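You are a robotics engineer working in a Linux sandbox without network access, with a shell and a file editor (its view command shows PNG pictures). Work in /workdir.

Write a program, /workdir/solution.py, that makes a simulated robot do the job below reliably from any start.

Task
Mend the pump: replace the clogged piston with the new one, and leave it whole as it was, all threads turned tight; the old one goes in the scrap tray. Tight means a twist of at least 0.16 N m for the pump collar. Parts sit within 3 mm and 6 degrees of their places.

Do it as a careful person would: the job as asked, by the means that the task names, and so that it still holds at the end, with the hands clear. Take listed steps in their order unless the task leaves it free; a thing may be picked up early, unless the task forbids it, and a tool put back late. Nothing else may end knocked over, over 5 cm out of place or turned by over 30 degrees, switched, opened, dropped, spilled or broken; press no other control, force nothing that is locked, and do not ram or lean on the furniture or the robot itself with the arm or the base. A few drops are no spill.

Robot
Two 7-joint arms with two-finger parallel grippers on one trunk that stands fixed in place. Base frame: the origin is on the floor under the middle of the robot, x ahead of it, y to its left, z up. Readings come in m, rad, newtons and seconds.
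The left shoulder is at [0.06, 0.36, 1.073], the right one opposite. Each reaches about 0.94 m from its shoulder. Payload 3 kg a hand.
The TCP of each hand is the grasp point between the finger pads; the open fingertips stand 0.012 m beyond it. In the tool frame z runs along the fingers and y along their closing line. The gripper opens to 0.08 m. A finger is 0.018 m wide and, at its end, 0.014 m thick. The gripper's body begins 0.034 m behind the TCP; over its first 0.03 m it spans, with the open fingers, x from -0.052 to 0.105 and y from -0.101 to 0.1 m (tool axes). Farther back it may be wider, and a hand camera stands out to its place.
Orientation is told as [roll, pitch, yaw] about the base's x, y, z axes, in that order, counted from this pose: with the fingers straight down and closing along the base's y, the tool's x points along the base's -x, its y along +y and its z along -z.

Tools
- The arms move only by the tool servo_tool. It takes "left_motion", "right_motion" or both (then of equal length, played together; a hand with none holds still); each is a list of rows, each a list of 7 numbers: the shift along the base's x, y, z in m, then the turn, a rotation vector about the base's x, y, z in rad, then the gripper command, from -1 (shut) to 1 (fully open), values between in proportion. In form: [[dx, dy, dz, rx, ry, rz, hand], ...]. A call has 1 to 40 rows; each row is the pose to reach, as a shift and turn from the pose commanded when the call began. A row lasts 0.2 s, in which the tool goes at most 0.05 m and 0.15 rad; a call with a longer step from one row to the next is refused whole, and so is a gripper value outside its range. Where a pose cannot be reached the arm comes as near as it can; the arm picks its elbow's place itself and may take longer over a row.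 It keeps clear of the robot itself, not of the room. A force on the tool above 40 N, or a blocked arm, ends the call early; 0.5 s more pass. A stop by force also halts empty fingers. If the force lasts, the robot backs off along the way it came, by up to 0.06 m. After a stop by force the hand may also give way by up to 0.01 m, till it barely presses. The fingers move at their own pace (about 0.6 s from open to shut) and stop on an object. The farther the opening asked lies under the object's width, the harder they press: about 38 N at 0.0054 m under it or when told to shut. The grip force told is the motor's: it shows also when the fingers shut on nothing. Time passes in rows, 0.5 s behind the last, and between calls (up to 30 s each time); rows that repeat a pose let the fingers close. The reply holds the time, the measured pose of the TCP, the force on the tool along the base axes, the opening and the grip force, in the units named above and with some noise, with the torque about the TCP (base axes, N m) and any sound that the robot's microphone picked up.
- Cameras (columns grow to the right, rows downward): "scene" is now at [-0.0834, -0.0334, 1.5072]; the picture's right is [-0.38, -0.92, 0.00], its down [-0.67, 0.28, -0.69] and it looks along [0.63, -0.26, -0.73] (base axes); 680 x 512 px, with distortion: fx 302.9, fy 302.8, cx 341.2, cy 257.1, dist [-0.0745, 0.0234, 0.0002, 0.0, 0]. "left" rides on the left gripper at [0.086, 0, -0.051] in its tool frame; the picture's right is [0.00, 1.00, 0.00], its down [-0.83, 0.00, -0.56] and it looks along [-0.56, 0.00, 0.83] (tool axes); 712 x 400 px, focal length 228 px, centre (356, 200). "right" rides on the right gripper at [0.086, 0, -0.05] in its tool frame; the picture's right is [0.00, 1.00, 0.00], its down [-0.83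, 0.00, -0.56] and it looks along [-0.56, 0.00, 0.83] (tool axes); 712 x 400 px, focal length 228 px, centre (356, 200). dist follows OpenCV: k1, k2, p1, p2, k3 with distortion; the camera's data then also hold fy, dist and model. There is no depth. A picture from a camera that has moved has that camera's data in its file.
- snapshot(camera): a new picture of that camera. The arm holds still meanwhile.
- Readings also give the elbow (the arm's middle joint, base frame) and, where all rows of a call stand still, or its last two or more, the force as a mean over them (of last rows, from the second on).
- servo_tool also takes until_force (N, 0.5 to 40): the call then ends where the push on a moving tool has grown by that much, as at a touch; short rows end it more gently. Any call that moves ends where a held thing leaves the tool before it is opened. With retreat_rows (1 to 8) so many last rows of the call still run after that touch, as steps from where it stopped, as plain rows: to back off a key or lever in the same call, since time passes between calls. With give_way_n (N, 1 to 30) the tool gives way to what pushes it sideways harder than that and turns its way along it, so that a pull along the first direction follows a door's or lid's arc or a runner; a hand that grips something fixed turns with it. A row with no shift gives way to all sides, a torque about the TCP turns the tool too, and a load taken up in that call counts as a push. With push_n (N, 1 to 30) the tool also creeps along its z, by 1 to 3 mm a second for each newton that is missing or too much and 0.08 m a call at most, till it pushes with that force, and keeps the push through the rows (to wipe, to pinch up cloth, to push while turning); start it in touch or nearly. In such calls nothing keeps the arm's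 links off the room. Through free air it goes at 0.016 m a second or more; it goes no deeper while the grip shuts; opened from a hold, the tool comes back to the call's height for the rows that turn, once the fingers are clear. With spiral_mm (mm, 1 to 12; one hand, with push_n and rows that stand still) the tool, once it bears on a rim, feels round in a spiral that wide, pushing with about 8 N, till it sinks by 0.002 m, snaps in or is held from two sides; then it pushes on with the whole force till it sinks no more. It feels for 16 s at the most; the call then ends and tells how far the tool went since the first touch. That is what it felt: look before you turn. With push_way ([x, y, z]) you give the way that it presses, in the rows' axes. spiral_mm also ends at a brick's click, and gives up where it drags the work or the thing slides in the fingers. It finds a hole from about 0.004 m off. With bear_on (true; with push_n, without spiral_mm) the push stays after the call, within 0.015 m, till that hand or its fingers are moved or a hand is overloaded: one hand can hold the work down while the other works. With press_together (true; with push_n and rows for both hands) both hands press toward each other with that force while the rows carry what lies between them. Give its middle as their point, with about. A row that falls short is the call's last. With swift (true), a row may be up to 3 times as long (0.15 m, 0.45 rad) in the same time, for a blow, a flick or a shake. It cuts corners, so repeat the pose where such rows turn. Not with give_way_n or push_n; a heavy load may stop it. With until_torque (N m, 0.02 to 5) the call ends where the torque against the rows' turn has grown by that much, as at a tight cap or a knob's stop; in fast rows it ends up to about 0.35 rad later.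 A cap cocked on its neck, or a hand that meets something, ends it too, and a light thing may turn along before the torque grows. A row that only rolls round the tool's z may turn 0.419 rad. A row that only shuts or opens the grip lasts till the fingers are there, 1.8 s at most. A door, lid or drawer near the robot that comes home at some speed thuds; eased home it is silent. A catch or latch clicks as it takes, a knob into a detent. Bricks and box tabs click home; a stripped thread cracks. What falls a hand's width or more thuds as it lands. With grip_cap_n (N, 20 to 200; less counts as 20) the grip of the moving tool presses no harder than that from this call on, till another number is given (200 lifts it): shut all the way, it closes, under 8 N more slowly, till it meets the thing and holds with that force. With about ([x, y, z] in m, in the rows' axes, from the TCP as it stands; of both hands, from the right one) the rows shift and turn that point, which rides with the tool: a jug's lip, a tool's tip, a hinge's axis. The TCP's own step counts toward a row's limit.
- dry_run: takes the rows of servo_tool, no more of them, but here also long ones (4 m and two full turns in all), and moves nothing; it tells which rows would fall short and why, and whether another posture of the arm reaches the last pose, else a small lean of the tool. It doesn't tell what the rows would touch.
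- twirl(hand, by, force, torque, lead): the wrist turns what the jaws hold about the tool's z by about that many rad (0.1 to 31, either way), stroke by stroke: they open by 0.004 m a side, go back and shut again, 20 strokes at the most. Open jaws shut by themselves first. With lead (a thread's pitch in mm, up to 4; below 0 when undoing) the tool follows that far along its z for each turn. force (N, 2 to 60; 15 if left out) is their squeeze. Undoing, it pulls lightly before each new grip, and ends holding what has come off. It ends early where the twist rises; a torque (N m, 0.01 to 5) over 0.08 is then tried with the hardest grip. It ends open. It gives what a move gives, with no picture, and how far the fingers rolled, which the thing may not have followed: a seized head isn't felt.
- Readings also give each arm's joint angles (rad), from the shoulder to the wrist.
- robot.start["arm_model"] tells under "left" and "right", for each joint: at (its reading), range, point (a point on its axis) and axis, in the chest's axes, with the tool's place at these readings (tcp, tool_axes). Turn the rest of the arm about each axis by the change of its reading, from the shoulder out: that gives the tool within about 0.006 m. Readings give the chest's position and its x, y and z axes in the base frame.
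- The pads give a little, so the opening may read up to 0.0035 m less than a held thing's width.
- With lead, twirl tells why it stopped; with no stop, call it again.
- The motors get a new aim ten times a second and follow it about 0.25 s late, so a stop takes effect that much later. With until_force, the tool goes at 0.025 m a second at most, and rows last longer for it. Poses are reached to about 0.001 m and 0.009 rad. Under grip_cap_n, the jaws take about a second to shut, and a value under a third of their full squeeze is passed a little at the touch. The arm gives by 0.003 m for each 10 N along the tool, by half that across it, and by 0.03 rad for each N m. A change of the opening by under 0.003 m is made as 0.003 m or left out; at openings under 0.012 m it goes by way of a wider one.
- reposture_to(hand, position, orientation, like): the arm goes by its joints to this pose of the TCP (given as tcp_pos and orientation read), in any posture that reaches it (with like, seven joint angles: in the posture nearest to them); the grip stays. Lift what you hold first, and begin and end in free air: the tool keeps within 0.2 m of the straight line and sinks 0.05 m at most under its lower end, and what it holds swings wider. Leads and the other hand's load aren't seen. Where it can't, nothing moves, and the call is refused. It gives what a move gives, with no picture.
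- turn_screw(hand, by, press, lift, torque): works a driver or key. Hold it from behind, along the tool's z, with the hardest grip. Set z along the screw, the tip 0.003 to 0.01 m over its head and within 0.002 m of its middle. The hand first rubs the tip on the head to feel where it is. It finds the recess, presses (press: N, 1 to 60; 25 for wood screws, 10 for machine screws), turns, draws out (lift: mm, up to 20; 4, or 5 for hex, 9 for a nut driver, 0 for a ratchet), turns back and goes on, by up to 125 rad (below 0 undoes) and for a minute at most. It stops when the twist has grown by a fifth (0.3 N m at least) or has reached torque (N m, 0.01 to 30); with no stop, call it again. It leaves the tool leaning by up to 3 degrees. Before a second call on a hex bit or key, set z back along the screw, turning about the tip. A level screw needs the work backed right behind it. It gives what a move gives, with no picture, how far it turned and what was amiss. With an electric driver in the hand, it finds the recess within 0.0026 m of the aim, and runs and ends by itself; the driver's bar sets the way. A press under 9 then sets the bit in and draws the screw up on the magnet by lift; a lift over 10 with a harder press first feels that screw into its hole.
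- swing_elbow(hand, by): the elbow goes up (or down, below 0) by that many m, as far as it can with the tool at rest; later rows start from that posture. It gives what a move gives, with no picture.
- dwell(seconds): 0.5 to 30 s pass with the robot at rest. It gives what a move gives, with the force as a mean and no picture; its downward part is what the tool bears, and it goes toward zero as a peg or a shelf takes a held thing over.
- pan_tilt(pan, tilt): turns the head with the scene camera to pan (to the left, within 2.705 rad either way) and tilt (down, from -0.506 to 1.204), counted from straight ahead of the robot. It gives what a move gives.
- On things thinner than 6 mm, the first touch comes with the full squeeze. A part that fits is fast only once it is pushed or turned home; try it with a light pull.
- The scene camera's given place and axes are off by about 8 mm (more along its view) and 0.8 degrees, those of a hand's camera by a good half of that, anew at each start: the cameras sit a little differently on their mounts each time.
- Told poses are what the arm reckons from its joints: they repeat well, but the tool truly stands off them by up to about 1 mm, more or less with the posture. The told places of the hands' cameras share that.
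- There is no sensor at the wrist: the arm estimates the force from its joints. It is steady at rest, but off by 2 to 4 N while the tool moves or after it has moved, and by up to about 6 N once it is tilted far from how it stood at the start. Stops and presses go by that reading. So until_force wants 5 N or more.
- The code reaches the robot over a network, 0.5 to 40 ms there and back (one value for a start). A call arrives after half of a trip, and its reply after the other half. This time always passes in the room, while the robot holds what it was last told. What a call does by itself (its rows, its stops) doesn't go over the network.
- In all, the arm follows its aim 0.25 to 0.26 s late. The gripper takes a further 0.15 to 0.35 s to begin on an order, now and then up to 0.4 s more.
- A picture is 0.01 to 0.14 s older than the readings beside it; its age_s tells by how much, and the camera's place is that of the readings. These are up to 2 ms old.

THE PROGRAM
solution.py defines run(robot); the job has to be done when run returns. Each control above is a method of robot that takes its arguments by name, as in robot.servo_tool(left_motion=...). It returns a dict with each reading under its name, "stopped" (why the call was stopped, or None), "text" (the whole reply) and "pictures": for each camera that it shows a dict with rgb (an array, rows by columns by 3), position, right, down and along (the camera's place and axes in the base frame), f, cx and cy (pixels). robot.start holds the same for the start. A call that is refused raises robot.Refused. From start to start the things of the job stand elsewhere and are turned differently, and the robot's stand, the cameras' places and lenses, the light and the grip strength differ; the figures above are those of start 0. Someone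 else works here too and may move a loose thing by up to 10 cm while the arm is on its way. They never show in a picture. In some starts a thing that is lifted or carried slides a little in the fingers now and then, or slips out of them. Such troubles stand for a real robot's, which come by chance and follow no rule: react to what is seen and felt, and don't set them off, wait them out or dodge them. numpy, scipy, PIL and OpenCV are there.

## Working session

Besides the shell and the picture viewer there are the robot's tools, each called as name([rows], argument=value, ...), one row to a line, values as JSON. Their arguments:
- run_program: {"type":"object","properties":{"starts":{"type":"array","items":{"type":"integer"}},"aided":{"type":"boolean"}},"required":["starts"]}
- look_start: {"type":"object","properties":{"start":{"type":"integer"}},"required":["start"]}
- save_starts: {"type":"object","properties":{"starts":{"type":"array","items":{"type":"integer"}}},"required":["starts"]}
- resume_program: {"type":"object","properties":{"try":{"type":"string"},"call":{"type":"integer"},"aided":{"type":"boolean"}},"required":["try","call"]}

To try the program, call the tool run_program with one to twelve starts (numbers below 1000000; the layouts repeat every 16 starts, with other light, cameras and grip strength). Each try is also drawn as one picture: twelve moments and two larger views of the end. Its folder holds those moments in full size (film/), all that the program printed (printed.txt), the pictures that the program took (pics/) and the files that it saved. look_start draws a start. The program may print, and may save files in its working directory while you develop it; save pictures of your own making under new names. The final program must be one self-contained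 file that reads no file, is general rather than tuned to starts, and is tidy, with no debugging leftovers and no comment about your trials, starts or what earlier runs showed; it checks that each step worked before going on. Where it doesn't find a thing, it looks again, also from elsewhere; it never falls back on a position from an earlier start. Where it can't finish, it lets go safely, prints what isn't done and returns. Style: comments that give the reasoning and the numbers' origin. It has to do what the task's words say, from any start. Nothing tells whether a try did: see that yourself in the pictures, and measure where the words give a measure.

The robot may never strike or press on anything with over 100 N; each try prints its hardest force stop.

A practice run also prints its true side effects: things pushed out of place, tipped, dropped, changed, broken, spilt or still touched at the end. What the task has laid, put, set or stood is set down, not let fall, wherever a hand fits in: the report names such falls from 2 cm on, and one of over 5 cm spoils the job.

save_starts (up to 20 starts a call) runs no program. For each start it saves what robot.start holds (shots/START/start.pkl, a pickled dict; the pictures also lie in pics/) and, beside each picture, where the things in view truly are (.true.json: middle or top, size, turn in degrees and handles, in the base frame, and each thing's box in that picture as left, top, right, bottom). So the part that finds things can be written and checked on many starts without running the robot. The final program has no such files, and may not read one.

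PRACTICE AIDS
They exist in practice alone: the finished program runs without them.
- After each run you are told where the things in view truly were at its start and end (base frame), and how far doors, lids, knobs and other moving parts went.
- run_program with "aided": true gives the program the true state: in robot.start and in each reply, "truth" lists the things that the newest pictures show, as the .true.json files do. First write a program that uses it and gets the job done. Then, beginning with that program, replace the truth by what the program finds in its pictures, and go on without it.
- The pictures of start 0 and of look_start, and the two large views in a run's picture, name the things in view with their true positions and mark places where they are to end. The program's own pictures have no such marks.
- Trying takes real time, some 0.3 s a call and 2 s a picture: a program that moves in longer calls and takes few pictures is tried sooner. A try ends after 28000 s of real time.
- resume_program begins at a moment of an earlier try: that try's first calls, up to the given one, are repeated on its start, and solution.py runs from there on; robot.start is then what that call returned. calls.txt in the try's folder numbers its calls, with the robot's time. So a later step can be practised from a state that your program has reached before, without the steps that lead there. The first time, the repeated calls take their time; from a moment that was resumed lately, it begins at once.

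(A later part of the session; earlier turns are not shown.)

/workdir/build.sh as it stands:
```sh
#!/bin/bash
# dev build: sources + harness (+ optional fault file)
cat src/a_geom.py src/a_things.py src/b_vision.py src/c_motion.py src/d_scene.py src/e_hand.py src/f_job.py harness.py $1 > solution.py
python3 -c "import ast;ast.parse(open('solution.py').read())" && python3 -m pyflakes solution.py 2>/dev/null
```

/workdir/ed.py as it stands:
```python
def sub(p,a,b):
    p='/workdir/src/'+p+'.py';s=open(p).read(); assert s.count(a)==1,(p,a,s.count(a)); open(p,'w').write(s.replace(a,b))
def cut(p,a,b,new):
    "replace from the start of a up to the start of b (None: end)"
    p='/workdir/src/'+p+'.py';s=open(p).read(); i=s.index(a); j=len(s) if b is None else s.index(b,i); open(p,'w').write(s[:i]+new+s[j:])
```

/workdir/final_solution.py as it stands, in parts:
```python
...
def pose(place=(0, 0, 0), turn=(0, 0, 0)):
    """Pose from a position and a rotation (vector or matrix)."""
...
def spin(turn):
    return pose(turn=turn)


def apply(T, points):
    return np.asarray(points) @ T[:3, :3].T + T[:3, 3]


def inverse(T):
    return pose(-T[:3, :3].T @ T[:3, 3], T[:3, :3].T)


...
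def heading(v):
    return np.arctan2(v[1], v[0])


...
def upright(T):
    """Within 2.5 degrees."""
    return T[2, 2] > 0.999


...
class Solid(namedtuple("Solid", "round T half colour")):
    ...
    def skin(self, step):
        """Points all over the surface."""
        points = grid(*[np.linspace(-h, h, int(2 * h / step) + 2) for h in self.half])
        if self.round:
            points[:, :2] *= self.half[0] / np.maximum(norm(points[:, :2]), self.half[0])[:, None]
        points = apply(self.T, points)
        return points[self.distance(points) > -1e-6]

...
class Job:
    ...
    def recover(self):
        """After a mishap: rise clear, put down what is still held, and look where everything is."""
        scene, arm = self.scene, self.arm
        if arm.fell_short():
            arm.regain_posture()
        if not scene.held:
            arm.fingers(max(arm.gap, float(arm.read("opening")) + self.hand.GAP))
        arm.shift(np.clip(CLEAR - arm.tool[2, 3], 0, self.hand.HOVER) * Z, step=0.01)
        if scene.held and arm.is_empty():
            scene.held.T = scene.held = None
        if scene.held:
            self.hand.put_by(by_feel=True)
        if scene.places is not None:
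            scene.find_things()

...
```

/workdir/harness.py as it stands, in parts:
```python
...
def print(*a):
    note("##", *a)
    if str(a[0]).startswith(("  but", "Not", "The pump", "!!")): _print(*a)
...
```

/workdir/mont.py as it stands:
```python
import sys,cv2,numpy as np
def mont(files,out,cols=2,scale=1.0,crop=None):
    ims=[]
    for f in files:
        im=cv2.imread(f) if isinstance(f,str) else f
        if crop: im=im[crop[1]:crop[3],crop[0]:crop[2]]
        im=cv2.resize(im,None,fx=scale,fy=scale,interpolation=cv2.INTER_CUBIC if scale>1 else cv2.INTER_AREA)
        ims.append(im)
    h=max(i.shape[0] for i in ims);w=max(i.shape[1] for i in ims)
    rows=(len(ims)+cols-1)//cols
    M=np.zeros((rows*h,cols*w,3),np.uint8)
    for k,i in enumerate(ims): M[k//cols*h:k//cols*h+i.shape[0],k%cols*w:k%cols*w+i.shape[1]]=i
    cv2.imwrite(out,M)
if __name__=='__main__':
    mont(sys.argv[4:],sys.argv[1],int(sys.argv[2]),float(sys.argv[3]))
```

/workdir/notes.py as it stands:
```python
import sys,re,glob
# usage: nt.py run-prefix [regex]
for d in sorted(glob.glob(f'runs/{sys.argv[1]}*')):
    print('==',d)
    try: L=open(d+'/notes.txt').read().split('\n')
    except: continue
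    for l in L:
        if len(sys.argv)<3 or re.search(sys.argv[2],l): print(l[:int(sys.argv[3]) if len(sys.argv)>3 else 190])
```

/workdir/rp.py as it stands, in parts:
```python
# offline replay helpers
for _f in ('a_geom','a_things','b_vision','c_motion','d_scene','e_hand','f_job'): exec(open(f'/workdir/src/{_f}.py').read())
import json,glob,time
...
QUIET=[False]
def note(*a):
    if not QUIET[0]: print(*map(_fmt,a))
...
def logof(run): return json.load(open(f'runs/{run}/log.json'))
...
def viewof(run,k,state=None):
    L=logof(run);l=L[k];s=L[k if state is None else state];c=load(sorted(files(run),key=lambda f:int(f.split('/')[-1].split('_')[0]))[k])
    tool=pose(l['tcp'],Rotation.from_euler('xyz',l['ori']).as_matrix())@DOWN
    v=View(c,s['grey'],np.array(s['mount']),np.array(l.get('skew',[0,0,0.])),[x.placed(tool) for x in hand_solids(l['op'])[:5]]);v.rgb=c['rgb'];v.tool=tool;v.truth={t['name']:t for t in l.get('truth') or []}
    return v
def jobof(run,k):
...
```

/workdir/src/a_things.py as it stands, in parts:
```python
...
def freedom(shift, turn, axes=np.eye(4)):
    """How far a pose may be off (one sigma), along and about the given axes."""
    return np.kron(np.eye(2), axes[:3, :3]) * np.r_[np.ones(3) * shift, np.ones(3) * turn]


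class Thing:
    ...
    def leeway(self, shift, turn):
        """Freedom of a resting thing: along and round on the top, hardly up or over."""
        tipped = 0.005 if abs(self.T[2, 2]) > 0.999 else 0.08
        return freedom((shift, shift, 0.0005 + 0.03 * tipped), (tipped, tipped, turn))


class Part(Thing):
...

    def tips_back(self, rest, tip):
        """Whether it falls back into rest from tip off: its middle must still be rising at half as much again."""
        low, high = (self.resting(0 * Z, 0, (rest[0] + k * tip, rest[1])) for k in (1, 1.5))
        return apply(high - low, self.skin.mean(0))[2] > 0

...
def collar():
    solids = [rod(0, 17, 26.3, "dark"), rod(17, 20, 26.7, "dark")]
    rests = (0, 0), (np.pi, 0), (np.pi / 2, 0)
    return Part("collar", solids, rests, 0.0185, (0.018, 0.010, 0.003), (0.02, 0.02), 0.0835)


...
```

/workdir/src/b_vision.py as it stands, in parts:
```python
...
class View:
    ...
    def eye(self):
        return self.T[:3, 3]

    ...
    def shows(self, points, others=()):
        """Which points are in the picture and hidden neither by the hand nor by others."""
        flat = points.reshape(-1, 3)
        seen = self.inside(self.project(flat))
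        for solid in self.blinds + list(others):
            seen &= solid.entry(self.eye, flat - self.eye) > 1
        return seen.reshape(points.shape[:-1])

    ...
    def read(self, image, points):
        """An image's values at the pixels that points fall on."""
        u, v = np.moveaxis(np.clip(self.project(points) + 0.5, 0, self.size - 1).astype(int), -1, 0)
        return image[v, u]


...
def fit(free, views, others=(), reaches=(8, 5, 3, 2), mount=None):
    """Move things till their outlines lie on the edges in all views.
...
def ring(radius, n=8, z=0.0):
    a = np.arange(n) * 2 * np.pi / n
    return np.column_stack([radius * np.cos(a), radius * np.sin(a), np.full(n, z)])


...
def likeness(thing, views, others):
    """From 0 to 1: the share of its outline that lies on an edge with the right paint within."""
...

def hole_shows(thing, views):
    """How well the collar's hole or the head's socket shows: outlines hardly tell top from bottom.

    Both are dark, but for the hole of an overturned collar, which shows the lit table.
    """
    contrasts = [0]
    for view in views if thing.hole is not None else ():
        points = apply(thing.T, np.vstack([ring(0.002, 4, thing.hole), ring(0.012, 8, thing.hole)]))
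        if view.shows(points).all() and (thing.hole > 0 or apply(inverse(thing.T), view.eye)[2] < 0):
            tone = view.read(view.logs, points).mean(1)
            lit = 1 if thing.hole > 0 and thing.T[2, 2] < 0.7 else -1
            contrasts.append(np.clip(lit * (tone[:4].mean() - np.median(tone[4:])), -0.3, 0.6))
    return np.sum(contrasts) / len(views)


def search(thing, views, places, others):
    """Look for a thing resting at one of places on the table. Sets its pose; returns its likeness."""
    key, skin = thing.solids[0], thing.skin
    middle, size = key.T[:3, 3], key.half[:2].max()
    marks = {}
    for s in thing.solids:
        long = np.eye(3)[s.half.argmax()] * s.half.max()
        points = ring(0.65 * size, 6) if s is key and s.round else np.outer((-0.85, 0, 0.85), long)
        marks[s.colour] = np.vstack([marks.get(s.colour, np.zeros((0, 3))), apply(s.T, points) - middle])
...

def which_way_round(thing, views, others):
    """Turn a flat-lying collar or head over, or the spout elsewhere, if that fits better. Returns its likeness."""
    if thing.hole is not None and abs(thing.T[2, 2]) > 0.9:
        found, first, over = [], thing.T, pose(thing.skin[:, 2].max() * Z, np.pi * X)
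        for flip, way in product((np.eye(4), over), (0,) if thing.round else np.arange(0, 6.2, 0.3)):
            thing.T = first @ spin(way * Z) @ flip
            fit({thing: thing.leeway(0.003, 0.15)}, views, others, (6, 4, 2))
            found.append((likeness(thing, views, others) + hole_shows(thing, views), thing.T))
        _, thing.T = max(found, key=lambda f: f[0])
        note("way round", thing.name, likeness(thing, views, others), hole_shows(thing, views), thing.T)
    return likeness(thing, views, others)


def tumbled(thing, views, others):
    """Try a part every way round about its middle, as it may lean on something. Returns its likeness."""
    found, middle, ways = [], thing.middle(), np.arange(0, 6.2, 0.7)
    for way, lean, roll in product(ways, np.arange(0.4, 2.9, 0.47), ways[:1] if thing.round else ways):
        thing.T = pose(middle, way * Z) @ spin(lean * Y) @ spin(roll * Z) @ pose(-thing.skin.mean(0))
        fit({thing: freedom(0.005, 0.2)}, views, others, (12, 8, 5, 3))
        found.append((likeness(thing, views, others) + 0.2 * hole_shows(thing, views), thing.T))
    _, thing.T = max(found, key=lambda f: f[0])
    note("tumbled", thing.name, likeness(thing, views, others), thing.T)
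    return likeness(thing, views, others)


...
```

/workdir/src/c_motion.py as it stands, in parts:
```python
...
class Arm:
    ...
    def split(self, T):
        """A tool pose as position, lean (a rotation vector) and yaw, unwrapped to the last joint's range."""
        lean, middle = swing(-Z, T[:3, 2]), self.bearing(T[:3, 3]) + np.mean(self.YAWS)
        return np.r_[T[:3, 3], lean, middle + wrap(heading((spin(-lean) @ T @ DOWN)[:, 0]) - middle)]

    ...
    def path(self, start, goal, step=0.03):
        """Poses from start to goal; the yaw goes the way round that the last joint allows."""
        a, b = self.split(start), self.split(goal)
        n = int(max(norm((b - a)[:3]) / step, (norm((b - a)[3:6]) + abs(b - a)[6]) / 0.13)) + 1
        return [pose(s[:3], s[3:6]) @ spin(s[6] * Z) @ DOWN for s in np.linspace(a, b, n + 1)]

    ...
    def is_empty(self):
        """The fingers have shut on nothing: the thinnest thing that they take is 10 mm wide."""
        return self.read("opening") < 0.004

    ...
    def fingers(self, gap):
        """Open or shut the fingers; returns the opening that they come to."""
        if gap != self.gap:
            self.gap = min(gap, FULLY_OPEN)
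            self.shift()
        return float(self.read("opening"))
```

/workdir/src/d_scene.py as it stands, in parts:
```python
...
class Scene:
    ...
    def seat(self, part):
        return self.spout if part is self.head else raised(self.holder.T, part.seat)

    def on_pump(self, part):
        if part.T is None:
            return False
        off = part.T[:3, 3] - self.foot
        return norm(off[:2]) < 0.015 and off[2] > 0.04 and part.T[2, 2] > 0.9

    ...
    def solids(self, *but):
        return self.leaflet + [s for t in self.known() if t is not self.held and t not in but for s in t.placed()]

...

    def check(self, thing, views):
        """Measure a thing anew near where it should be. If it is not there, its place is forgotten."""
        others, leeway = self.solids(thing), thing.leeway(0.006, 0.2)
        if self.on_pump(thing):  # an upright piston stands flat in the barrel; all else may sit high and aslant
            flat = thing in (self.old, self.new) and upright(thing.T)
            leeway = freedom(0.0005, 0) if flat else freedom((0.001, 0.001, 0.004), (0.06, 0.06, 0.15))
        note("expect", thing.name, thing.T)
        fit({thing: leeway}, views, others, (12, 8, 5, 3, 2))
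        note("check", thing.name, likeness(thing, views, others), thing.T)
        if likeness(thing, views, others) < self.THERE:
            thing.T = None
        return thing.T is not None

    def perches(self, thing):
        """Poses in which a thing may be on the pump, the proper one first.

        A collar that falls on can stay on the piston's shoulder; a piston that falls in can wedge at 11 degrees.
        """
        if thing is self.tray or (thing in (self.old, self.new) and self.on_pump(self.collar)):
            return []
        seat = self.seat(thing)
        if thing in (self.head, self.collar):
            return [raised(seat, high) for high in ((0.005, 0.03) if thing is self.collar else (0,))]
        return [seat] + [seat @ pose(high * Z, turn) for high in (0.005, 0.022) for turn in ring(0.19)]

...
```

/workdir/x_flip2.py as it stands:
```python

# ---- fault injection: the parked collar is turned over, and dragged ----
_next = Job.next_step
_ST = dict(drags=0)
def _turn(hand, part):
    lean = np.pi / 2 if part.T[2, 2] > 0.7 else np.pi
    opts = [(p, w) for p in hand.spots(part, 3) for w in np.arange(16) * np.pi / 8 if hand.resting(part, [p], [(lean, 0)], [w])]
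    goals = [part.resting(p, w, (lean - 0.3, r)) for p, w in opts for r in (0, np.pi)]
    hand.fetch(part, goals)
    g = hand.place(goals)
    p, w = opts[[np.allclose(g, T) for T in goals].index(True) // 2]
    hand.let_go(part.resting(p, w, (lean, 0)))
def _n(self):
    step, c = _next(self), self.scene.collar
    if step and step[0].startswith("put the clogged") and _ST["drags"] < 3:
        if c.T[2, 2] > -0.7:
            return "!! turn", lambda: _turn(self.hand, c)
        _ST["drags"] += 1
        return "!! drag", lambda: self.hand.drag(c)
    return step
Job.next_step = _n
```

View /workdir/v/a.png

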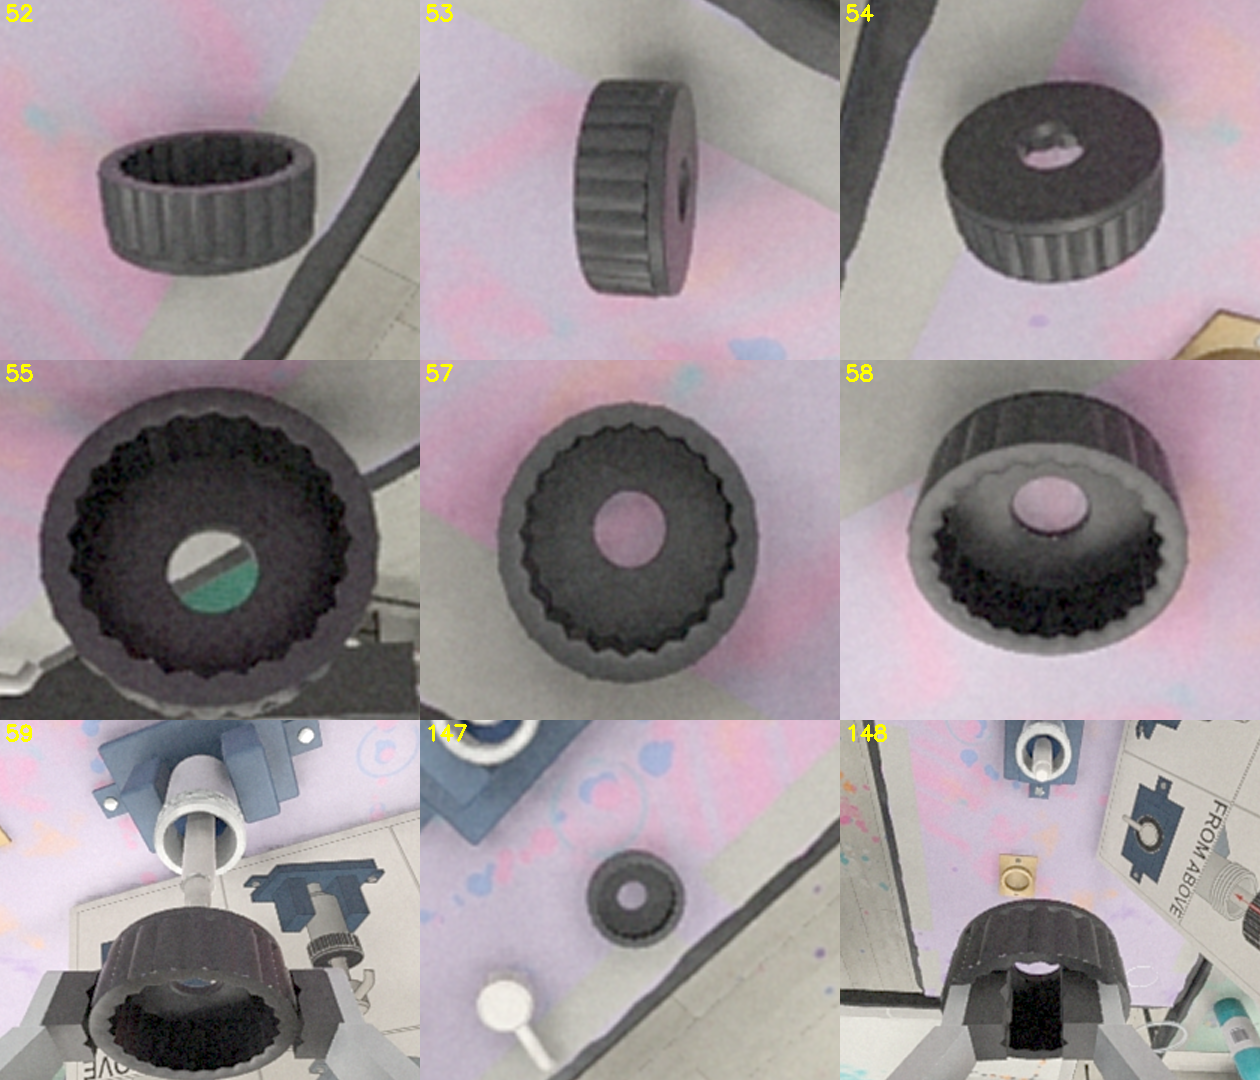

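```bash
cd /workdir && cat > t47.py <<'EOF'
from rp import *
import re
QUIET[0]=True
def margin(j,views):
    s=j.scene;c=s.collar;first=c.T;others=s.solids(c);out=[]
    for flip in np.eye(4),pose(.02*Z,np.pi*X):
        c.T=first@flip
        fit({c:c.leeway(.003,.15)},views,others,(6,4,2))
        out.append((likeness(c,views,others),hole_shows(c,views)))
    c.T=first
    return np.array(out)
for run in sorted(os.path.basename(d) for d in glob.glob('runs/02[6-9]_*')+glob.glob('runs/03*')) if (os:=__import__('os')) else ():
    try: N=open(f'runs/{run}/notes.txt').read().split('\n');L=logof(run)
    except: continue
    rows=[];last=-1
    for l in N:
        m=re.search(r' p(\d+) *check collar (\d\.\d+) <(\S+) (\S+) (\S+) lean (\S+) to (\S+) x (\S+)>',l)
        if not m or float(m[2])<0.45 or float(m[5])>790: continue
        k=int(m[1]);lean=np.radians(float(m[6]));to=np.radians(float(m[7]))
        if k>70: break
        n=1
        while k-n>=0 and not any(re.search(rf' p{k-n}\b *[a-z#]',x) or re.search(rf' p{k-n}[a-z#]',x) for x in N if 'expect' in x or 'check' in x or 'held' in x or 'find' in x): n+=1
        j=jobof(run,k);j.scene.held=None
        j.scene.collar.T=pose(np.array([float(m[i]) for i in (3,4,5)])/1000,to*Z)@spin(lean*Y)
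        o=margin(j,[viewof(run,i,k) for i in range(k-n+1,k+1)])
        rows.append(f"p{k}/{n}v {np.degrees(lean):.0f}° L{o[0,0]-o[1,0]:+.2f} H{o[0,1]-o[1,1]:+.2f}")
    print(run,' | '.join(rows),flush=True)
EOF
timeout 550 python3 t47.py
```

```text
026_start100 p15/1v 0° L+0.06 H+0.54 | p24/1v 0° L-0.00 H+0.55
026_start101 p15/1v 0° L+0.07 H+0.52 | p24/1v 0° L+0.07 H+0.57
026_start102 p15/1v 0° L+0.05 H+0.56 | p25/4v 0° L-0.01 H+0.35 | p35/1v 0° L+0.05 H+0.54
026_start103 p15/1v 0° L+0.07 H+0.56 | p24/1v 0° L+0.04 H+0.57
026_start104 p15/1v 0° L+0.09 H+0.53 | p24/1v 0° L+0.09 H+0.52
026_start105 p20/1v 0° L+0.01 H+0.58 | p29/1v 0° L+0.02 H+0.56
026_start106 p15/1v 0° L+0.08 H+0.57 | p24/1v 0° L+0.08 H+0.60
026_start107 p15/1v 0° L+0.06 H+0.54 | p24/1v 0° L+0.05 H+0.56
026_start108 p15/1v 0° L+0.07 H+0.53 | p24/1v 0° L+0.08 H+0.53
026_start109 p18/1v 0° L+0.10 H+0.52 | p30/1v 0° L+0.05 H+0.54
026_start110 p15/1v 0° L+0.03 H+0.57 | p24/1v 0° L+0.02 H+0.45
026_start111 p16/1v 0° L+0.09 H+0.55 | p25/1v 0° L+0.05 H+0.60
027_start105 p15/1v 0° L+0.05 H+0.58
028_start57 p15/1v 0° L-0.01 H+0.55 | p24/1v 0° L+0.01 H+0.53
028_start63 p17/1v 0° L+0.07 H+0.57 | p22/4v 0° L-0.00 H+0.57 | p30/4v 0° L-0.00 H+0.53 | p38/4v 0° L-0.00 H+0.53 | p50/1v 0° L+0.07 H+0.44
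028_start68 p17/1v 0° L-0.00 H+0.60 | p26/1v 0° L+0.04 H+0.61
028_start70 p27/4v 0° L-0.06 H-0.04 | p37/4v 0° L+0.02 H+0.28 | p44/4v 0° L+0.02 H+0.31 | p54/1v 0° L+0.05 H+0.57
028_start73 p17/1v 0° L+0.08 H+0.55 | p22/4v 0° L-0.01 H+0.40 | p30/4v 0° L+0.03 H+0.40 | p41/4v 0° L+0.05 H+0.38 | p52/4v 0° L+0.02 H+0.44 | p56/1v 0° L-0.00 H+0.54
028_start74 p17/1v 0° L+0.08 H+0.51 | p26/1v 0° L+0.07 H+0.50 | p31/1v 0° L+0.09 H+0.51
028_start75 p17/1v 0° L+0.03 H+0.53 | p22/4v 0° L+0.04 H+0.28 | p61/4v 0° L+0.04 H+0.25
028_start78 p20/1v 0° L+0.06 H+0.52 | p30/4v 0° L+0.00 H+0.47 | p37/4v 0° L-0.04 H+0.51 | p45/4v 0° L+0.01 H+0.43 | p55/1v 0° L+0.02 H+0.53
029_start64 p19/1v 0° L+0.07 H+0.50 | p20/1v 0° L+0.09 H+0.30 | p22/1v 91° L-0.01 H+0.02 | p31/1v 92° L-0.00 H+0.05 | p34/1v 0° L+0.11 H+0.65 | p35/1v 0° L+0.10 H+0.56
```

```bash
cd /workdir && python3 - <<'EOF'
from ed import *
sub('a_things','''    def tips_back(self, rest, tip):''','''    def turned_over(self, T):
        return T @ pose(self.skin[:, 2].max() * Z, np.pi * X)

    def tips_back(self, rest, tip):''')
cut('b_vision','def hole_shows(','def search(thing','''def hole_shows(thing, T, views):
    """How well the collar's hole or the head's socket shows at pose T: outlines hardly tell top from bottom.

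    Both are dark, but for the hole of an overturned collar, which shows the lit table.
    """
    contrasts = [0]
    for view in views if thing.hole is not None else ():
        points = apply(T, np.vstack([ring(0.002, 4, thing.hole), ring(0.012, 8, thing.hole)]))
        if view.shows(points).all() and (thing.hole > 0 or apply(inverse(T), view.eye)[2] < 0):
            tone = view.read(view.logs, points).mean(1)
            lit = 1 if thing.hole > 0 and T[2, 2] < 0.7 else -1
            contrasts.append(np.clip(lit * (tone[:4].mean() - np.median(tone[4:])), -0.3, 0.6))
    return np.sum(contrasts) / len(views)


''')
cut('b_vision','def which_way_round(','def tumbled(','''def which_way_round(thing, views, others):
    """Turn a collar or head over, or a flat head's spout elsewhere, if that fits better. Returns its likeness."""
    if thing.hole is not None:
        found, ways = [], np.arange(0, 6.2, 0.3) if abs(thing.T[2, 2]) > 0.9 and not thing.round else (0,)
        for T, way in product((thing.T, thing.turned_over(thing.T)), ways):
            thing.T = T @ spin(way * Z)
            fit({thing: thing.leeway(0.003, 0.15)}, views, others, (6, 4, 2))
            found.append((likeness(thing, views, others) + hole_shows(thing, thing.T, views), thing.T))
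        _, thing.T = max(found, key=lambda f: f[0])
        note("way round", thing.name, likeness(thing, views, others), hole_shows(thing, thing.T, views), thing.T)
    return likeness(thing, views, others)


''')
sub('b_vision','0.2 * hole_shows(thing, views)','0.2 * hole_shows(thing, thing.T, views)')
cut('d_scene','    def check(self, thing, views):','    def perches(','''    def check(self, thing, views):
        """Measure a thing anew near where it should be. If it is not there, its place is forgotten."""
        others, leeway = self.solids(thing), thing.leeway(0.006, 0.2)
        if self.on_pump(thing):  # it may sit high and aslant
            leeway = freedom((0.001, 0.001, 0.004), (0.06, 0.06, 0.15))
            if thing in (self.old, self.new) and upright(thing.T):  # but this stands flat in the barrel
                thing.T, leeway = self.seat(thing), freedom((0.0005, 0.0005, 0), 0)
        note("expect", thing.name, thing.T)
        fit({thing: leeway}, views, others, (12, 8, 5, 3, 2))
        note("check", thing.name, likeness(thing, views, others), thing.T)
        if likeness(thing, views, others) < self.THERE:
            thing.T = None
        elif thing is self.collar and not self.on_pump(thing):
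            # On its side, its top can be mistaken for its bottom; lying flat, they differ by about 0.5.
            over = thing.turned_over(thing.T)
            if hole_shows(thing, over, views) > hole_shows(thing, thing.T, views) + 0.25:
                thing.T = over
                note("turned over", thing.T)
        return thing.T is not None

''')
sub('f_job','''        if not scene.held:
            arm.fingers(max(''','''        if not scene.held and not arm.is_empty():
            arm.fingers(max(''')
EOF
cat > t48.py <<'EOF'
from rp import *
import re,os
QUIET[0]=True
# side-lying and overturned collars: margin of the logged way round over the other
for run in sorted(os.path.basename(d) for d in glob.glob('runs/02[89]_*')+glob.glob('runs/03*')):
    try: N=open(f'runs/{run}/notes.txt').read().split('\n');L=logof(run)
    except: continue
    rows=[];seen=[int(m[1]) for x in N if (m:=re.search(r' p(\d+) *(check|held|find)',x))]
    for l in N:
        m=re.search(r' p(\d+) *check collar (\d\.\d+) <(\S+) (\S+) (\S+) lean (\S+) to (\S+) x (\S+)>',l)
        if not m or float(m[2])<0.45 or float(m[5])>790: continue
        k=int(m[1]);lean=np.radians(float(m[6]));to=np.radians(float(m[7]))
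        if k>70 or (lean<0.1 and not (run=='034_start82' and k>56)): continue
        n=k-max(s for s in seen if s<k)
        c=collar();T=pose(np.array([float(m[i]) for i in (3,4,5)])/1000,to*Z)@spin(lean*Y)
        V=[viewof(run,i,k) for i in range(k-n+1,k+1)]
        rows.append(f"p{k}/{n}v {np.degrees(lean):.0f}° {hole_shows(c,T,V)-hole_shows(c,c.turned_over(T),V):+.2f}")
    if rows: print(run,' | '.join(rows),flush=True)
EOF
timeout 500 python3 t48.py
```

```text
029_start64 p22/1v 91° +0.02 | p31/1v 92° +0.05
029_start66 p30/3v 180° +0.83 | p39/1v 180° +0.90 | p41/1v 92° +0.00 | p42/1v 91° +0.00 | p51/3v 180° +0.81 | p52/1v 180° +0.90 | p54/1v 94° +0.00 | p55/1v 91° +0.00
029_start71 p30/1v 90° -0.01 | p31/1v 90° +0.62 | p33/1v 90° +0.68 | p34/1v 91° -0.13 | p36/1v 180° +0.90 | p45/1v 180° +0.90 | p47/1v 90° +0.00 | p48/1v 90° +0.59
029_start76 p37/3v 180° +0.90 | p46/1v 180° +0.81 | p48/1v 180° +0.77 | p49/1v 180° +0.10 | p51/1v 89° +0.15 | p52/1v 90° +0.61
031_start81 p25/3v 42° -0.36 | p64/4v 29° -0.52
031_start83 p22/3v 117° +0.09 | p31/1v 10° +0.09
031_start85 p22/3v 90° -0.06 | p37/3v 180° +0.81 | p38/1v 180° +0.90 | p42/4v 180° +0.59 | p46/4v 180° +0.63 | p50/4v 180° +0.65 | p54/4v 180° +0.61 | p58/4v 180° +0.59 | p62/4v 180° +0.62 | p66/4v 180° +0.62 | p70/4v 180° +0.63
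031_start86 p25/3v 89° +0.15 | p35/1v 93° +0.09 | p37/1v 93° -0.06 | p38/1v 91° -0.11
033_start82 p25/3v 180° +0.89 | p34/1v 180° +0.90 | p36/1v 90° +0.00 | p37/1v 91° +0.00
033_start85 p34/1v 91° -0.00
034_start82 p18/1v 90° +0.01 | p19/1v 89° +0.72 | p21/1v 89° +0.58 | p22/1v 92° +0.22 | p24/1v 180° +0.90 | p28/4v 180° +0.90 | p32/4v 180° +0.90 | p36/4v 180° +0.90 | p45/1v 180° +0.90 | p54/3v 90° -0.25 | p55/1v 91° +0.00 | p57/1v 0° -0.90 | p58/1v 0° -0.86 | p62/1v 0° -0.90 | p66/4v 0° -0.75 | p67/1v 0° -0.90
034_start85 p25/3v 90° +0.12 | p26/1v 90° +0.59 | p28/1v 180° +0.90 | p32/4v 180° +0.33 | p36/4v 180° +0.33 | p40/4v 180° +0.32 | p49/1v 180° -0.05 | p52/1v 91° +0.16 | p53/1v 90° +0.61
```

```bash
cd /workdir && sed -i 's/_ST\["drags"\] < 3/_ST["drags"] < 3/' x_flip2.py && ./build.sh x_flip2.py
```

```text
(no output)
```

run_program(starts=[82,84,87,89])

```text
start 82: the program ran to its end; ended at 1258 s after 1367 calls; force stops 0; side effects: none; picture: runs/035_start82/film.png
truly, at the start (base frame, m): new piston middle [0.891, -0.462, 0.782], turned 105.0 degrees; pump collar middle [0.7, -0.29, 0.834], turned -45.0 degrees; pump head middle [0.686, -0.304, 0.884], turned -45.0 degrees; clogged piston middle [0.7, -0.29, 0.84], turned -45.0 degrees; scrap top [0.516, -0.106, 0.744], turned -45.0 degrees; leaflet middle [0.791, -0.128, 0.873], turned -46.0 degrees; scrap tray middle [0.516, -0.106, 0.755], turned -45.0 degrees
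truly, at the end (base frame, m): new piston middle [0.891, -0.462, 0.782], turned 105.0 degrees; pump collar middle [0.606, -0.368, 0.75], turned -76.0 degrees; pump head middle [0.521, -0.3, 0.752], turned -60.0 degrees; clogged piston middle [0.7, -0.29, 0.84], turned -45.0 degrees; scrap top [0.516, -0.106, 0.744], turned -45.0 degrees; leaflet middle [0.791, -0.128, 0.873], turned -46.0 degrees; scrap tray middle [0.516, -0.106, 0.755], turned -45.0 degrees
!! turn
  but: the collar has not stayed where it was put
!! drag
!! drag
!! drag
  but: the clogged piston could not be brought into a good grip
  but: the clogged piston could not be brought into a good grip
  but: the clogged piston could not be brought into a good grip
  but: the clogged piston could not be brought into a good grip
  but: the clogged piston could not be brought into a good grip
  but: the clogged piston could not be brought into a good grip
  but: the clogged piston could not be brought into a good grip
  but: the clogged piston could not be brought into a good grip
  but: the clogged piston could not be brought into a good grip
  but: the clogged piston could not be brought into a good grip
  but: the clogged piston could not be brought into a good grip
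  but: the clogged piston could not be brought into a good grip
  but: the clogged piston could not be brought into a good grip
  but: the clogged piston could not be brought into a good grip
  but: the clogged piston could not be brought into a good grip
  but: the clogged piston could not be brought into a good grip
  but: the clogged piston could not be brought into a good grip
  but: the clogged piston could not be brought into a good grip
Not finished, because too many goes have failed. Still to do: put the clogged piston in the tray, and all after it.

start 84: the program ran to its end; ended at 1316 s after 1362 calls; force stops 0; side effects: none; picture: runs/035_start84/film.png
truly, at the start (base frame, m): new piston middle [0.827, 0.01, 0.782], turned -38.0 degrees; pump collar middle [0.7, -0.01, 0.834], turned 0.0 degrees; pump head middle [0.7, -0.03, 0.884], turned 0.0 degrees; clogged piston middle [0.7, -0.01, 0.84], turned 0.0 degrees; scrap top [0.44, -0.01, 0.744], turned 0.0 degrees; leaflet middle [0.679, 0.175, 0.873], turned 0.0 degrees; leaflet middle [0.655, 0.401, 0.873], turned 180.0 degrees; scrap tray middle [0.44, -0.01, 0.755], turned 0.0 degrees
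truly, at the end (base frame, m): new piston middle [0.827, 0.01, 0.782], turned -38.0 degrees; pump collar middle [0.683, -0.134, 0.75], turned 60.0 degrees; pump head middle [0.557, -0.131, 0.752], turned -60.0 degrees; clogged piston middle [0.7, -0.01, 0.84], turned 0.0 degrees; scrap top [0.44, -0.01, 0.744], turned 0.0 degrees; leaflet middle [0.679, 0.175, 0.873], turned 0.0 degrees; scrap tray middle [0.44, -0.01, 0.755], turned 0.0 degrees; splash guard middle [0.36, 0.542, 0.793], turned 180.0 degrees; splash guard middle [0.36, 0.577, 0.793], turned 180.0 degrees; splash guard middle [0.36, 0.612, 0.793], turned 180.0 degrees; splash guard middle [0.36, 0.647, 0.793], turned 180.0 degrees
!! turn
  but: the collar has not stayed where it was put
!! turn
  but: the collar has not stayed where it was put
!! drag
!! drag
!! drag
  but: the clogged piston could not be brought into a good grip
  but: the clogged piston could not be brought into a good grip
  but: the clogged piston could not be brought into a good grip
  but: the clogged piston could not be brought into a good grip
  but: the clogged piston could not be brought into a good grip
  but: the clogged piston could not be brought into a good grip
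  but: the clogged piston could not be brought into a good grip
  but: the clogged piston could not be brought into a good grip
  but: the clogged piston could not be brought into a good grip
  but: the clogged piston could not be brought into a good grip
  but: the clogged piston could not be brought into a good grip
  but: the clogged piston could not be brought into a good grip
  but: the clogged piston could not be brought into a good grip
  but: the clogged piston could not be brought into a good grip
  but: the clogged piston could not be brought into a good grip
  but: the clogged piston could not be brought into a good grip
  but: the clogged piston could not be brought into a good grip
Not finished, because too many goes have failed. Still to do: put the clogged piston in the tray, and all after it.

start 87: the program ran to its end; ended at 793 s after 460 calls; force stops 0; side effects: none; picture: runs/035_start87/film.png
truly, at the start (base frame, m): new piston middle [0.771, -0.29, 0.782], turned 175.0 degrees; pump collar middle [0.7, -0.21, 0.834], turned 0.0 degrees; pump head middle [0.7, -0.23, 0.884], turned 0.0 degrees; clogged piston middle [0.7, -0.21, 0.84], turned 0.0 degrees; scrap top [0.44, -0.21, 0.744], turned 0.0 degrees; leaflet middle [0.6, -0.017, 0.873], turned 1.0 degrees; leaflet middle [0.655, 0.201, 0.873], turned -180.0 degrees; scrap tray middle [0.44, -0.21, 0.755], turned 0.0 degrees
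truly, at the end (base frame, m): new piston middle [0.7, -0.21, 0.841], turned -158.0 degrees; pump collar middle [0.7, -0.21, 0.834], turned -138.0 degrees; pump head middle [0.7, -0.23, 0.884], turned 0.0 degrees; clogged piston middle [0.439, -0.21, 0.786], turned 38.0 degrees; scrap top [0.44, -0.21, 0.744], turned 0.0 degrees; leaflet middle [0.6, -0.017, 0.873], turned 1.0 degrees; scrap tray middle [0.44, -0.21, 0.755], turned 0.0 degrees; splash guard middle [0.36, 0.447, 0.793], turned -180.0 degrees; splash guard middle [0.36, 0.412, 0.793], turned -180.0 degrees; splash guard middle [0.36, 0.378, 0.793], turned -180.0 degrees; splash guard middle [0.36, 0.343, 0.793], turned -180.0 degrees
!! turn
  but: the collar has not stayed where it was put
!! drag
!! drag
!! drag
The pump is mended and the clogged piston is in the scrap tray.

start 89: the program ran to its end; ended at 1235 s after 1360 calls; force stops 0; side effects: none; picture: runs/035_start89/film.png
truly, at the start (base frame, m): new piston middle [0.859, 0.037, 0.782], turned -146.0 degrees; pump collar middle [0.7, -0.01, 0.834], turned 0.0 degrees; pump head middle [0.7, -0.03, 0.884], turned 0.0 degrees; clogged piston middle [0.7, -0.01, 0.84], turned 0.0 degrees; scrap top [0.44, -0.01, 0.744], turned 0.0 degrees; leaflet middle [0.684, 0.181, 0.873], turned 1.0 degrees; leaflet middle [0.655, 0.401, 0.873], turned -180.0 degrees; scrap tray middle [0.44, -0.01, 0.755], turned 0.0 degrees; splash guard middle [0.36, 0.543, 0.793], turned -180.0 degrees
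truly, at the end (base frame, m): new piston middle [0.859, 0.037, 0.782], turned -146.0 degrees; pump collar middle [0.687, -0.135, 0.75], turned -49.0 degrees; pump head middle [0.559, -0.131, 0.752], turned -61.0 degrees; clogged piston middle [0.7, -0.01, 0.84], turned 0.0 degrees; scrap top [0.44, -0.01, 0.744], turned 0.0 degrees; leaflet middle [0.684, 0.181, 0.873], turned 1.0 degrees; scrap tray middle [0.44, -0.01, 0.755], turned 0.0 degrees; splash guard middle [0.36, 0.543, 0.793], turned -180.0 degrees; splash guard middle [0.36, 0.578, 0.793], turned -180.0 degrees; splash guard middle [0.36, 0.612, 0.793], turned -180.0 degrees; splash guard middle [0.36, 0.647, 0.793], turned -180.0 degrees
!! turn
  but: the collar has not stayed where it was put
!! drag
!! drag
!! drag
  but: the clogged piston could not be brought into a good grip
  but: the clogged piston could not be brought into a good grip
  but: the clogged piston could not be brought into a good grip
  but: the clogged piston could not be brought into a good grip
  but: the clogged piston could not be brought into a good grip
  but: the clogged piston could not be brought into a good grip
  but: the clogged piston could not be brought into a good grip
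  but: the clogged piston could not be brought into a good grip
  but: the clogged piston could not be brought into a good grip
  but: the clogged piston could not be brought into a good grip
  but: the clogged piston could not be brought into a good grip
  but: the clogged piston could not be brought into a good grip
  but: the clogged piston could not be brought into a good grip
  but: the clogged piston could not be brought into a good grip
  but: the clogged piston could not be brought into a good grip
  but: the clogged piston could not be brought into a good grip
  but: the clogged piston could not be brought into a good grip
  but: the clogged piston could not be brought into a good grip
Not finished, because too many goes have failed. Still to do: put the clogged piston in the tray, and all after it.
```

```bash
cd /workdir && python3 - <<'EOF'
from ed import *
sub('d_scene','''                thing.T, leeway = self.seat(thing), freedom((0.0005, 0.0005, 0), 0)
''','''                thing.T = pose(self.seat(thing)[:3, 3], heading(thing.T[:, 0]) * Z)
                leeway = freedom((0.0005, 0.0005, 0), 0)
''')
EOF
./build.sh x_flip2.py; python3 notes.py 035_start82 'clogged' 150 | sed -n 8,16p
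```

```text
 398.3 p37 expect clogged piston <699.4 -289.0 798.0 lean 0.0 to 0 x -44.9>
 398.3 p37 check clogged piston 0.79 <699.0 -288.9 798.0 lean 0.0 to 0 x -44.9>
 398.3 p37 ## put the clogged piston in the tray
 407.9 p38 expect clogged piston <699.4 -289.0 798.0 lean 0.0 to 0 x -44.9>
 407.9 p38 check clogged piston 0.92 <699.3 -289.0 798.0 lean 0.0 to 0 x -44.9>
 410.2 p39 expect clogged piston <699.4 -289.0 798.0 lean 0.0 to 0 x -44.9>
 410.2 p39 check clogged piston 0.90 <699.2 -288.9 798.0 lean 0.0 to 0 x -44.9>
 412.4 p40 expect clogged piston <699.4 -289.0 798.0 lean 0.0 to 0 x -44.9>
 412.4 p40 check clogged piston 0.91 <699.2 -289.1 798.0 lean 0.0 to 0 x -44.9>
```

run_program(starts=[82,84,89,90])

```text
start 82: the program ran to its end; ended at 780 s after 446 calls; force stops 0; side effects: none; picture: runs/036_start82/film.png
truly, at the start (base frame, m): new piston middle [0.891, -0.462, 0.782], turned 105.0 degrees; pump collar middle [0.7, -0.29, 0.834], turned -45.0 degrees; pump head middle [0.686, -0.304, 0.884], turned -45.0 degrees; clogged piston middle [0.7, -0.29, 0.84], turned -45.0 degrees; scrap top [0.516, -0.106, 0.744], turned -45.0 degrees; leaflet middle [0.791, -0.128, 0.873], turned -46.0 degrees; scrap tray middle [0.516, -0.106, 0.755], turned -45.0 degrees
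truly, at the end (base frame, m): new piston middle [0.7, -0.29, 0.841], turned -42.0 degrees; pump collar middle [0.7, -0.29, 0.834], turned -147.0 degrees; pump head middle [0.686, -0.304, 0.884], turned -45.0 degrees; clogged piston middle [0.518, -0.104, 0.786], turned -25.0 degrees; scrap top [0.516, -0.106, 0.744], turned -45.0 degrees; leaflet middle [0.791, -0.128, 0.873], turned -46.0 degrees; scrap tray middle [0.516, -0.106, 0.755], turned -45.0 degrees
!! turn
  but: the collar has not stayed where it was put
!! drag
!! drag
!! drag
The pump is mended and the clogged piston is in the scrap tray.

start 84: the program ran to its end; ended at 1048 s after 592 calls; force stops 1, the hardest at 40 N; side effects: none; picture: runs/036_start84/film.png
truly, at the start (base frame, m): new piston middle [0.827, 0.01, 0.782], turned -38.0 degrees; pump collar middle [0.7, -0.01, 0.834], turned 0.0 degrees; pump head middle [0.7, -0.03, 0.884], turned 0.0 degrees; clogged piston middle [0.7, -0.01, 0.84], turned 0.0 degrees; scrap top [0.44, -0.01, 0.744], turned 0.0 degrees; leaflet middle [0.679, 0.175, 0.873], turned 0.0 degrees; leaflet middle [0.655, 0.401, 0.873], turned 180.0 degrees; scrap tray middle [0.44, -0.01, 0.755], turned 0.0 degrees
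truly, at the end (base frame, m): new piston middle [0.7, -0.011, 0.841], turned -138.0 degrees; pump collar middle [0.7, -0.01, 0.834], turned 137.0 degrees; pump head middle [0.7, -0.03, 0.884], turned 0.0 degrees; clogged piston middle [0.439, -0.008, 0.786], turned 10.0 degrees; scrap top [0.44, -0.01, 0.744], turned 0.0 degrees; leaflet middle [0.679, 0.175, 0.873], turned 0.0 degrees; scrap tray middle [0.44, -0.01, 0.755], turned 0.0 degrees; splash guard middle [0.36, 0.542, 0.793], turned 180.0 degrees; splash guard middle [0.36, 0.577, 0.793], turned 180.0 degrees; splash guard middle [0.36, 0.612, 0.793], turned 180.0 degrees; splash guard middle [0.36, 0.647, 0.793], turned 180.0 degrees
!! turn
  but: the collar has not stayed where it was put
!! drag
!! drag
!! drag
  but: stopped in row 31 (right hand): the force on the tool passed its limit at 40 N (the readings are from after the stop); the commanded pose is now the measured one
  but: the collar is no longer where it was
The pump is mended and the clogged piston is in the scrap tray.

start 89: the program ran to its end; ended at 810 s after 499 calls; force stops 0; side effects: none; picture: runs/036_start89/film.png
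truly, at the start (base frame, m): new piston middle [0.859, 0.037, 0.782], turned -146.0 degrees; pump collar middle [0.7, -0.01, 0.834], turned 0.0 degrees; pump head middle [0.7, -0.03, 0.884], turned 0.0 degrees; clogged piston middle [0.7, -0.01, 0.84], turned 0.0 degrees; scrap top [0.44, -0.01, 0.744], turned 0.0 degrees; leaflet middle [0.684, 0.181, 0.873], turned 1.0 degrees; leaflet middle [0.655, 0.401, 0.873], turned -180.0 degrees; scrap tray middle [0.44, -0.01, 0.755], turned 0.0 degrees; splash guard middle [0.36, 0.543, 0.793], turned -180.0 degrees
truly, at the end (base frame, m): new piston middle [0.7, -0.009, 0.841], turned 123.0 degrees; pump collar middle [0.7, -0.01, 0.834], turned -163.0 degrees; pump head middle [0.7, -0.03, 0.884], turned 0.0 degrees; clogged piston middle [0.439, -0.009, 0.786], turned 10.0 degrees; scrap top [0.44, -0.01, 0.744], turned 0.0 degrees; leaflet middle [0.684, 0.181, 0.873], turned 1.0 degrees; scrap tray middle [0.44, -0.01, 0.755], turned 0.0 degrees; splash guard middle [0.36, 0.543, 0.793], turned -180.0 degrees; splash guard middle [0.36, 0.578, 0.793], turned -180.0 degrees; splash guard middle [0.36, 0.612, 0.793], turned -180.0 degrees; splash guard middle [0.36, 0.647, 0.793], turned -180.0 degrees
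!! turn
!! turn
!! drag
!! drag
!! drag
The pump is mended and the clogged piston is in the scrap tray.

start 90: the program ran to its end; ended at 998 s after 537 calls; force stops 0; side effects: none; picture: runs/036_start90/film.png
truly, at the start (base frame, m): new piston middle [0.791, -0.565, 0.782], turned 118.0 degrees; pump collar middle [0.7, -0.29, 0.834], turned -45.0 degrees; pump head middle [0.686, -0.304, 0.884], turned -45.0 degrees; clogged piston middle [0.7, -0.29, 0.84], turned -45.0 degrees; scrap top [0.516, -0.106, 0.744], turned -45.0 degrees; scrap tray middle [0.516, -0.106, 0.755], turned -45.0 degrees
truly, at the end (base frame, m): new piston middle [0.7, -0.29, 0.84], turned 145.0 degrees; pump collar middle [0.7, -0.29, 0.834], turned -50.0 degrees; pump head middle [0.686, -0.304, 0.884], turned -45.0 degrees; clogged piston middle [0.519, -0.103, 0.786], turned -25.0 degrees; scrap top [0.516, -0.106, 0.744], turned -45.0 degrees; leaflet middle [0.821, -0.14, 0.873], turned -44.0 degrees; scrap tray middle [0.516, -0.106, 0.755], turned -45.0 degrees
!! turn
!! turn
!! drag
!! drag
!! drag
  but: the collar sits badly in the fingers
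  but: the collar has not stayed where it was put
The pump is mended and the clogged piston is in the scrap tray.
```

```bash
cd /workdir && python3 notes.py 036_start84 '##|drag|touched|slid|check collar|find collar|plan|>' 190 | sed -n 18,50p; grep -n -B3 -A3 "40 N" runs/036_start84/calls.txt | cut -c1-260 | head -30
```

```text
  85.6 p10 plan cost 0.00 0.03 [array([ 0.57, -0.12,  0.76,  0.  ,  0.  ,  0.  ,  0.52])]
  85.6 p10 plan cost 0.00 0.03 [array([ 0.57, -0.12,  0.76,  0.  ,  0.  ,  0.  ,  0.52])]
 103.0 p12 expect head <574.8 -119.6 739.8 lean 0.0 to 0 x -150.0>
 103.0 p12 check head 0.88 <573.8 -119.6 739.6 lean 0.0 to -77 x -150.2>
 103.0 p12 ## unscrew the collar
 109.4 p13 expect collar <699.8 -9.7 823.3 lean 0.4 to -33 x -0.0>
 109.4 p13 check collar 0.88 <699.8 -9.9 823.1 lean 0.6 to 55 x -0.0>
 181.2 p13 ## put the collar by
 181.2 p13 plan cost 0.00 0.05 [array([ 0.68, -0.13,  0.76,  0.  ,  0.  ,  0.  ,  0.7 ])]
 181.2 p13 plan cost 0.00 0.05 [array([ 0.68, -0.13,  0.76,  0.  ,  0.  ,  0.  ,  0.7 ])]
 199.3 p15 expect collar <679.8 -134.7 739.8 lean 0.0 to 0 x 40.0>
 199.3 p15 check collar 0.88 <679.5 -135.2 738.8 lean 0.1 to 13 x 40.0>
 199.3 p15 ## !! turn
 199.3 p15 plan cost 1.45 0.05 [array([ 0.68, -0.14,  0.76,  0.15, -0.26,  0.  ,  0.52]), array([ 0.3 , -0.11,  0.77,  0.37,  0.9 , -0.  , -0.39])]
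 210.4 p16 expect collar <679.5 -135.2 738.8 lean 0.1 to 13 x 30.0>
 210.4 p16 check collar 0.69 <680.2 -134.6 738.7 lean 0.1 to 24 x 30.0>
 216.7 p16 plan cost 0.95 0.06 [array([ 0.3 , -0.11,  0.77,  0.37,  0.9 , -0.  , -0.39])]
 234.2 p18 expect collar <286.3 -101.0 766.3 lean 90.0 to -23 x -22.5>
 234.2 p18 check collar 0.14 <286.6 -99.0 766.1 lean 92.6 to -22 x 157.8>
 234.2 p18 ##   but: the collar has not stayed where it was put
 234.2 p18 ## get clear
 259.4 p22 expect scrap tray <439.3 -11.0 740.3 lean 0.1 to -157 x 0.1>
 259.4 p22 check scrap tray 0.77 <439.0 -11.1 740.3 lean 0.1 to -167 x -0.0>
 259.4 p22 expect collar <700.2 -10.5 828.3 lean 0.0 to 0 x -0.0>
 259.4 p22 check collar 0.05 <700.0 -11.6 816.6 lean 5.4 to -96 x -0.2>
 259.4 p22 expect collar <700.2 -10.5 853.3 lean 0.0 to 0 x -0.0>
 259.4 p22 check collar 0.04 <699.7 -7.7 849.0 lean 7.8 to 95 x 0.9>
 259.4 p22 way round collar 0.91 0.30 <329.4 -114.4 759.7 lean 180.0 to -135 x -130.8>
 259.4 p22 find collar 0.91 <329.4 -114.4 759.7 lean 180.0 to -135 x -130.8>
 284.8 p25 expect collar <329.4 -114.4 759.7 lean 180.0 to -135 x -130.8>
 284.8 p25 check collar 0.84 <330.6 -113.3 759.8 lean 180.0 to -114 x -130.8>
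 284.8 p25 way round collar 0.85 0.58 <330.6 -113.3 759.8 lean 180.0 to -107 x -130.8>
 284.8 p25 expect head <574.1 -120.4 739.6 lean 0.0 to -77 x -150.2>
```

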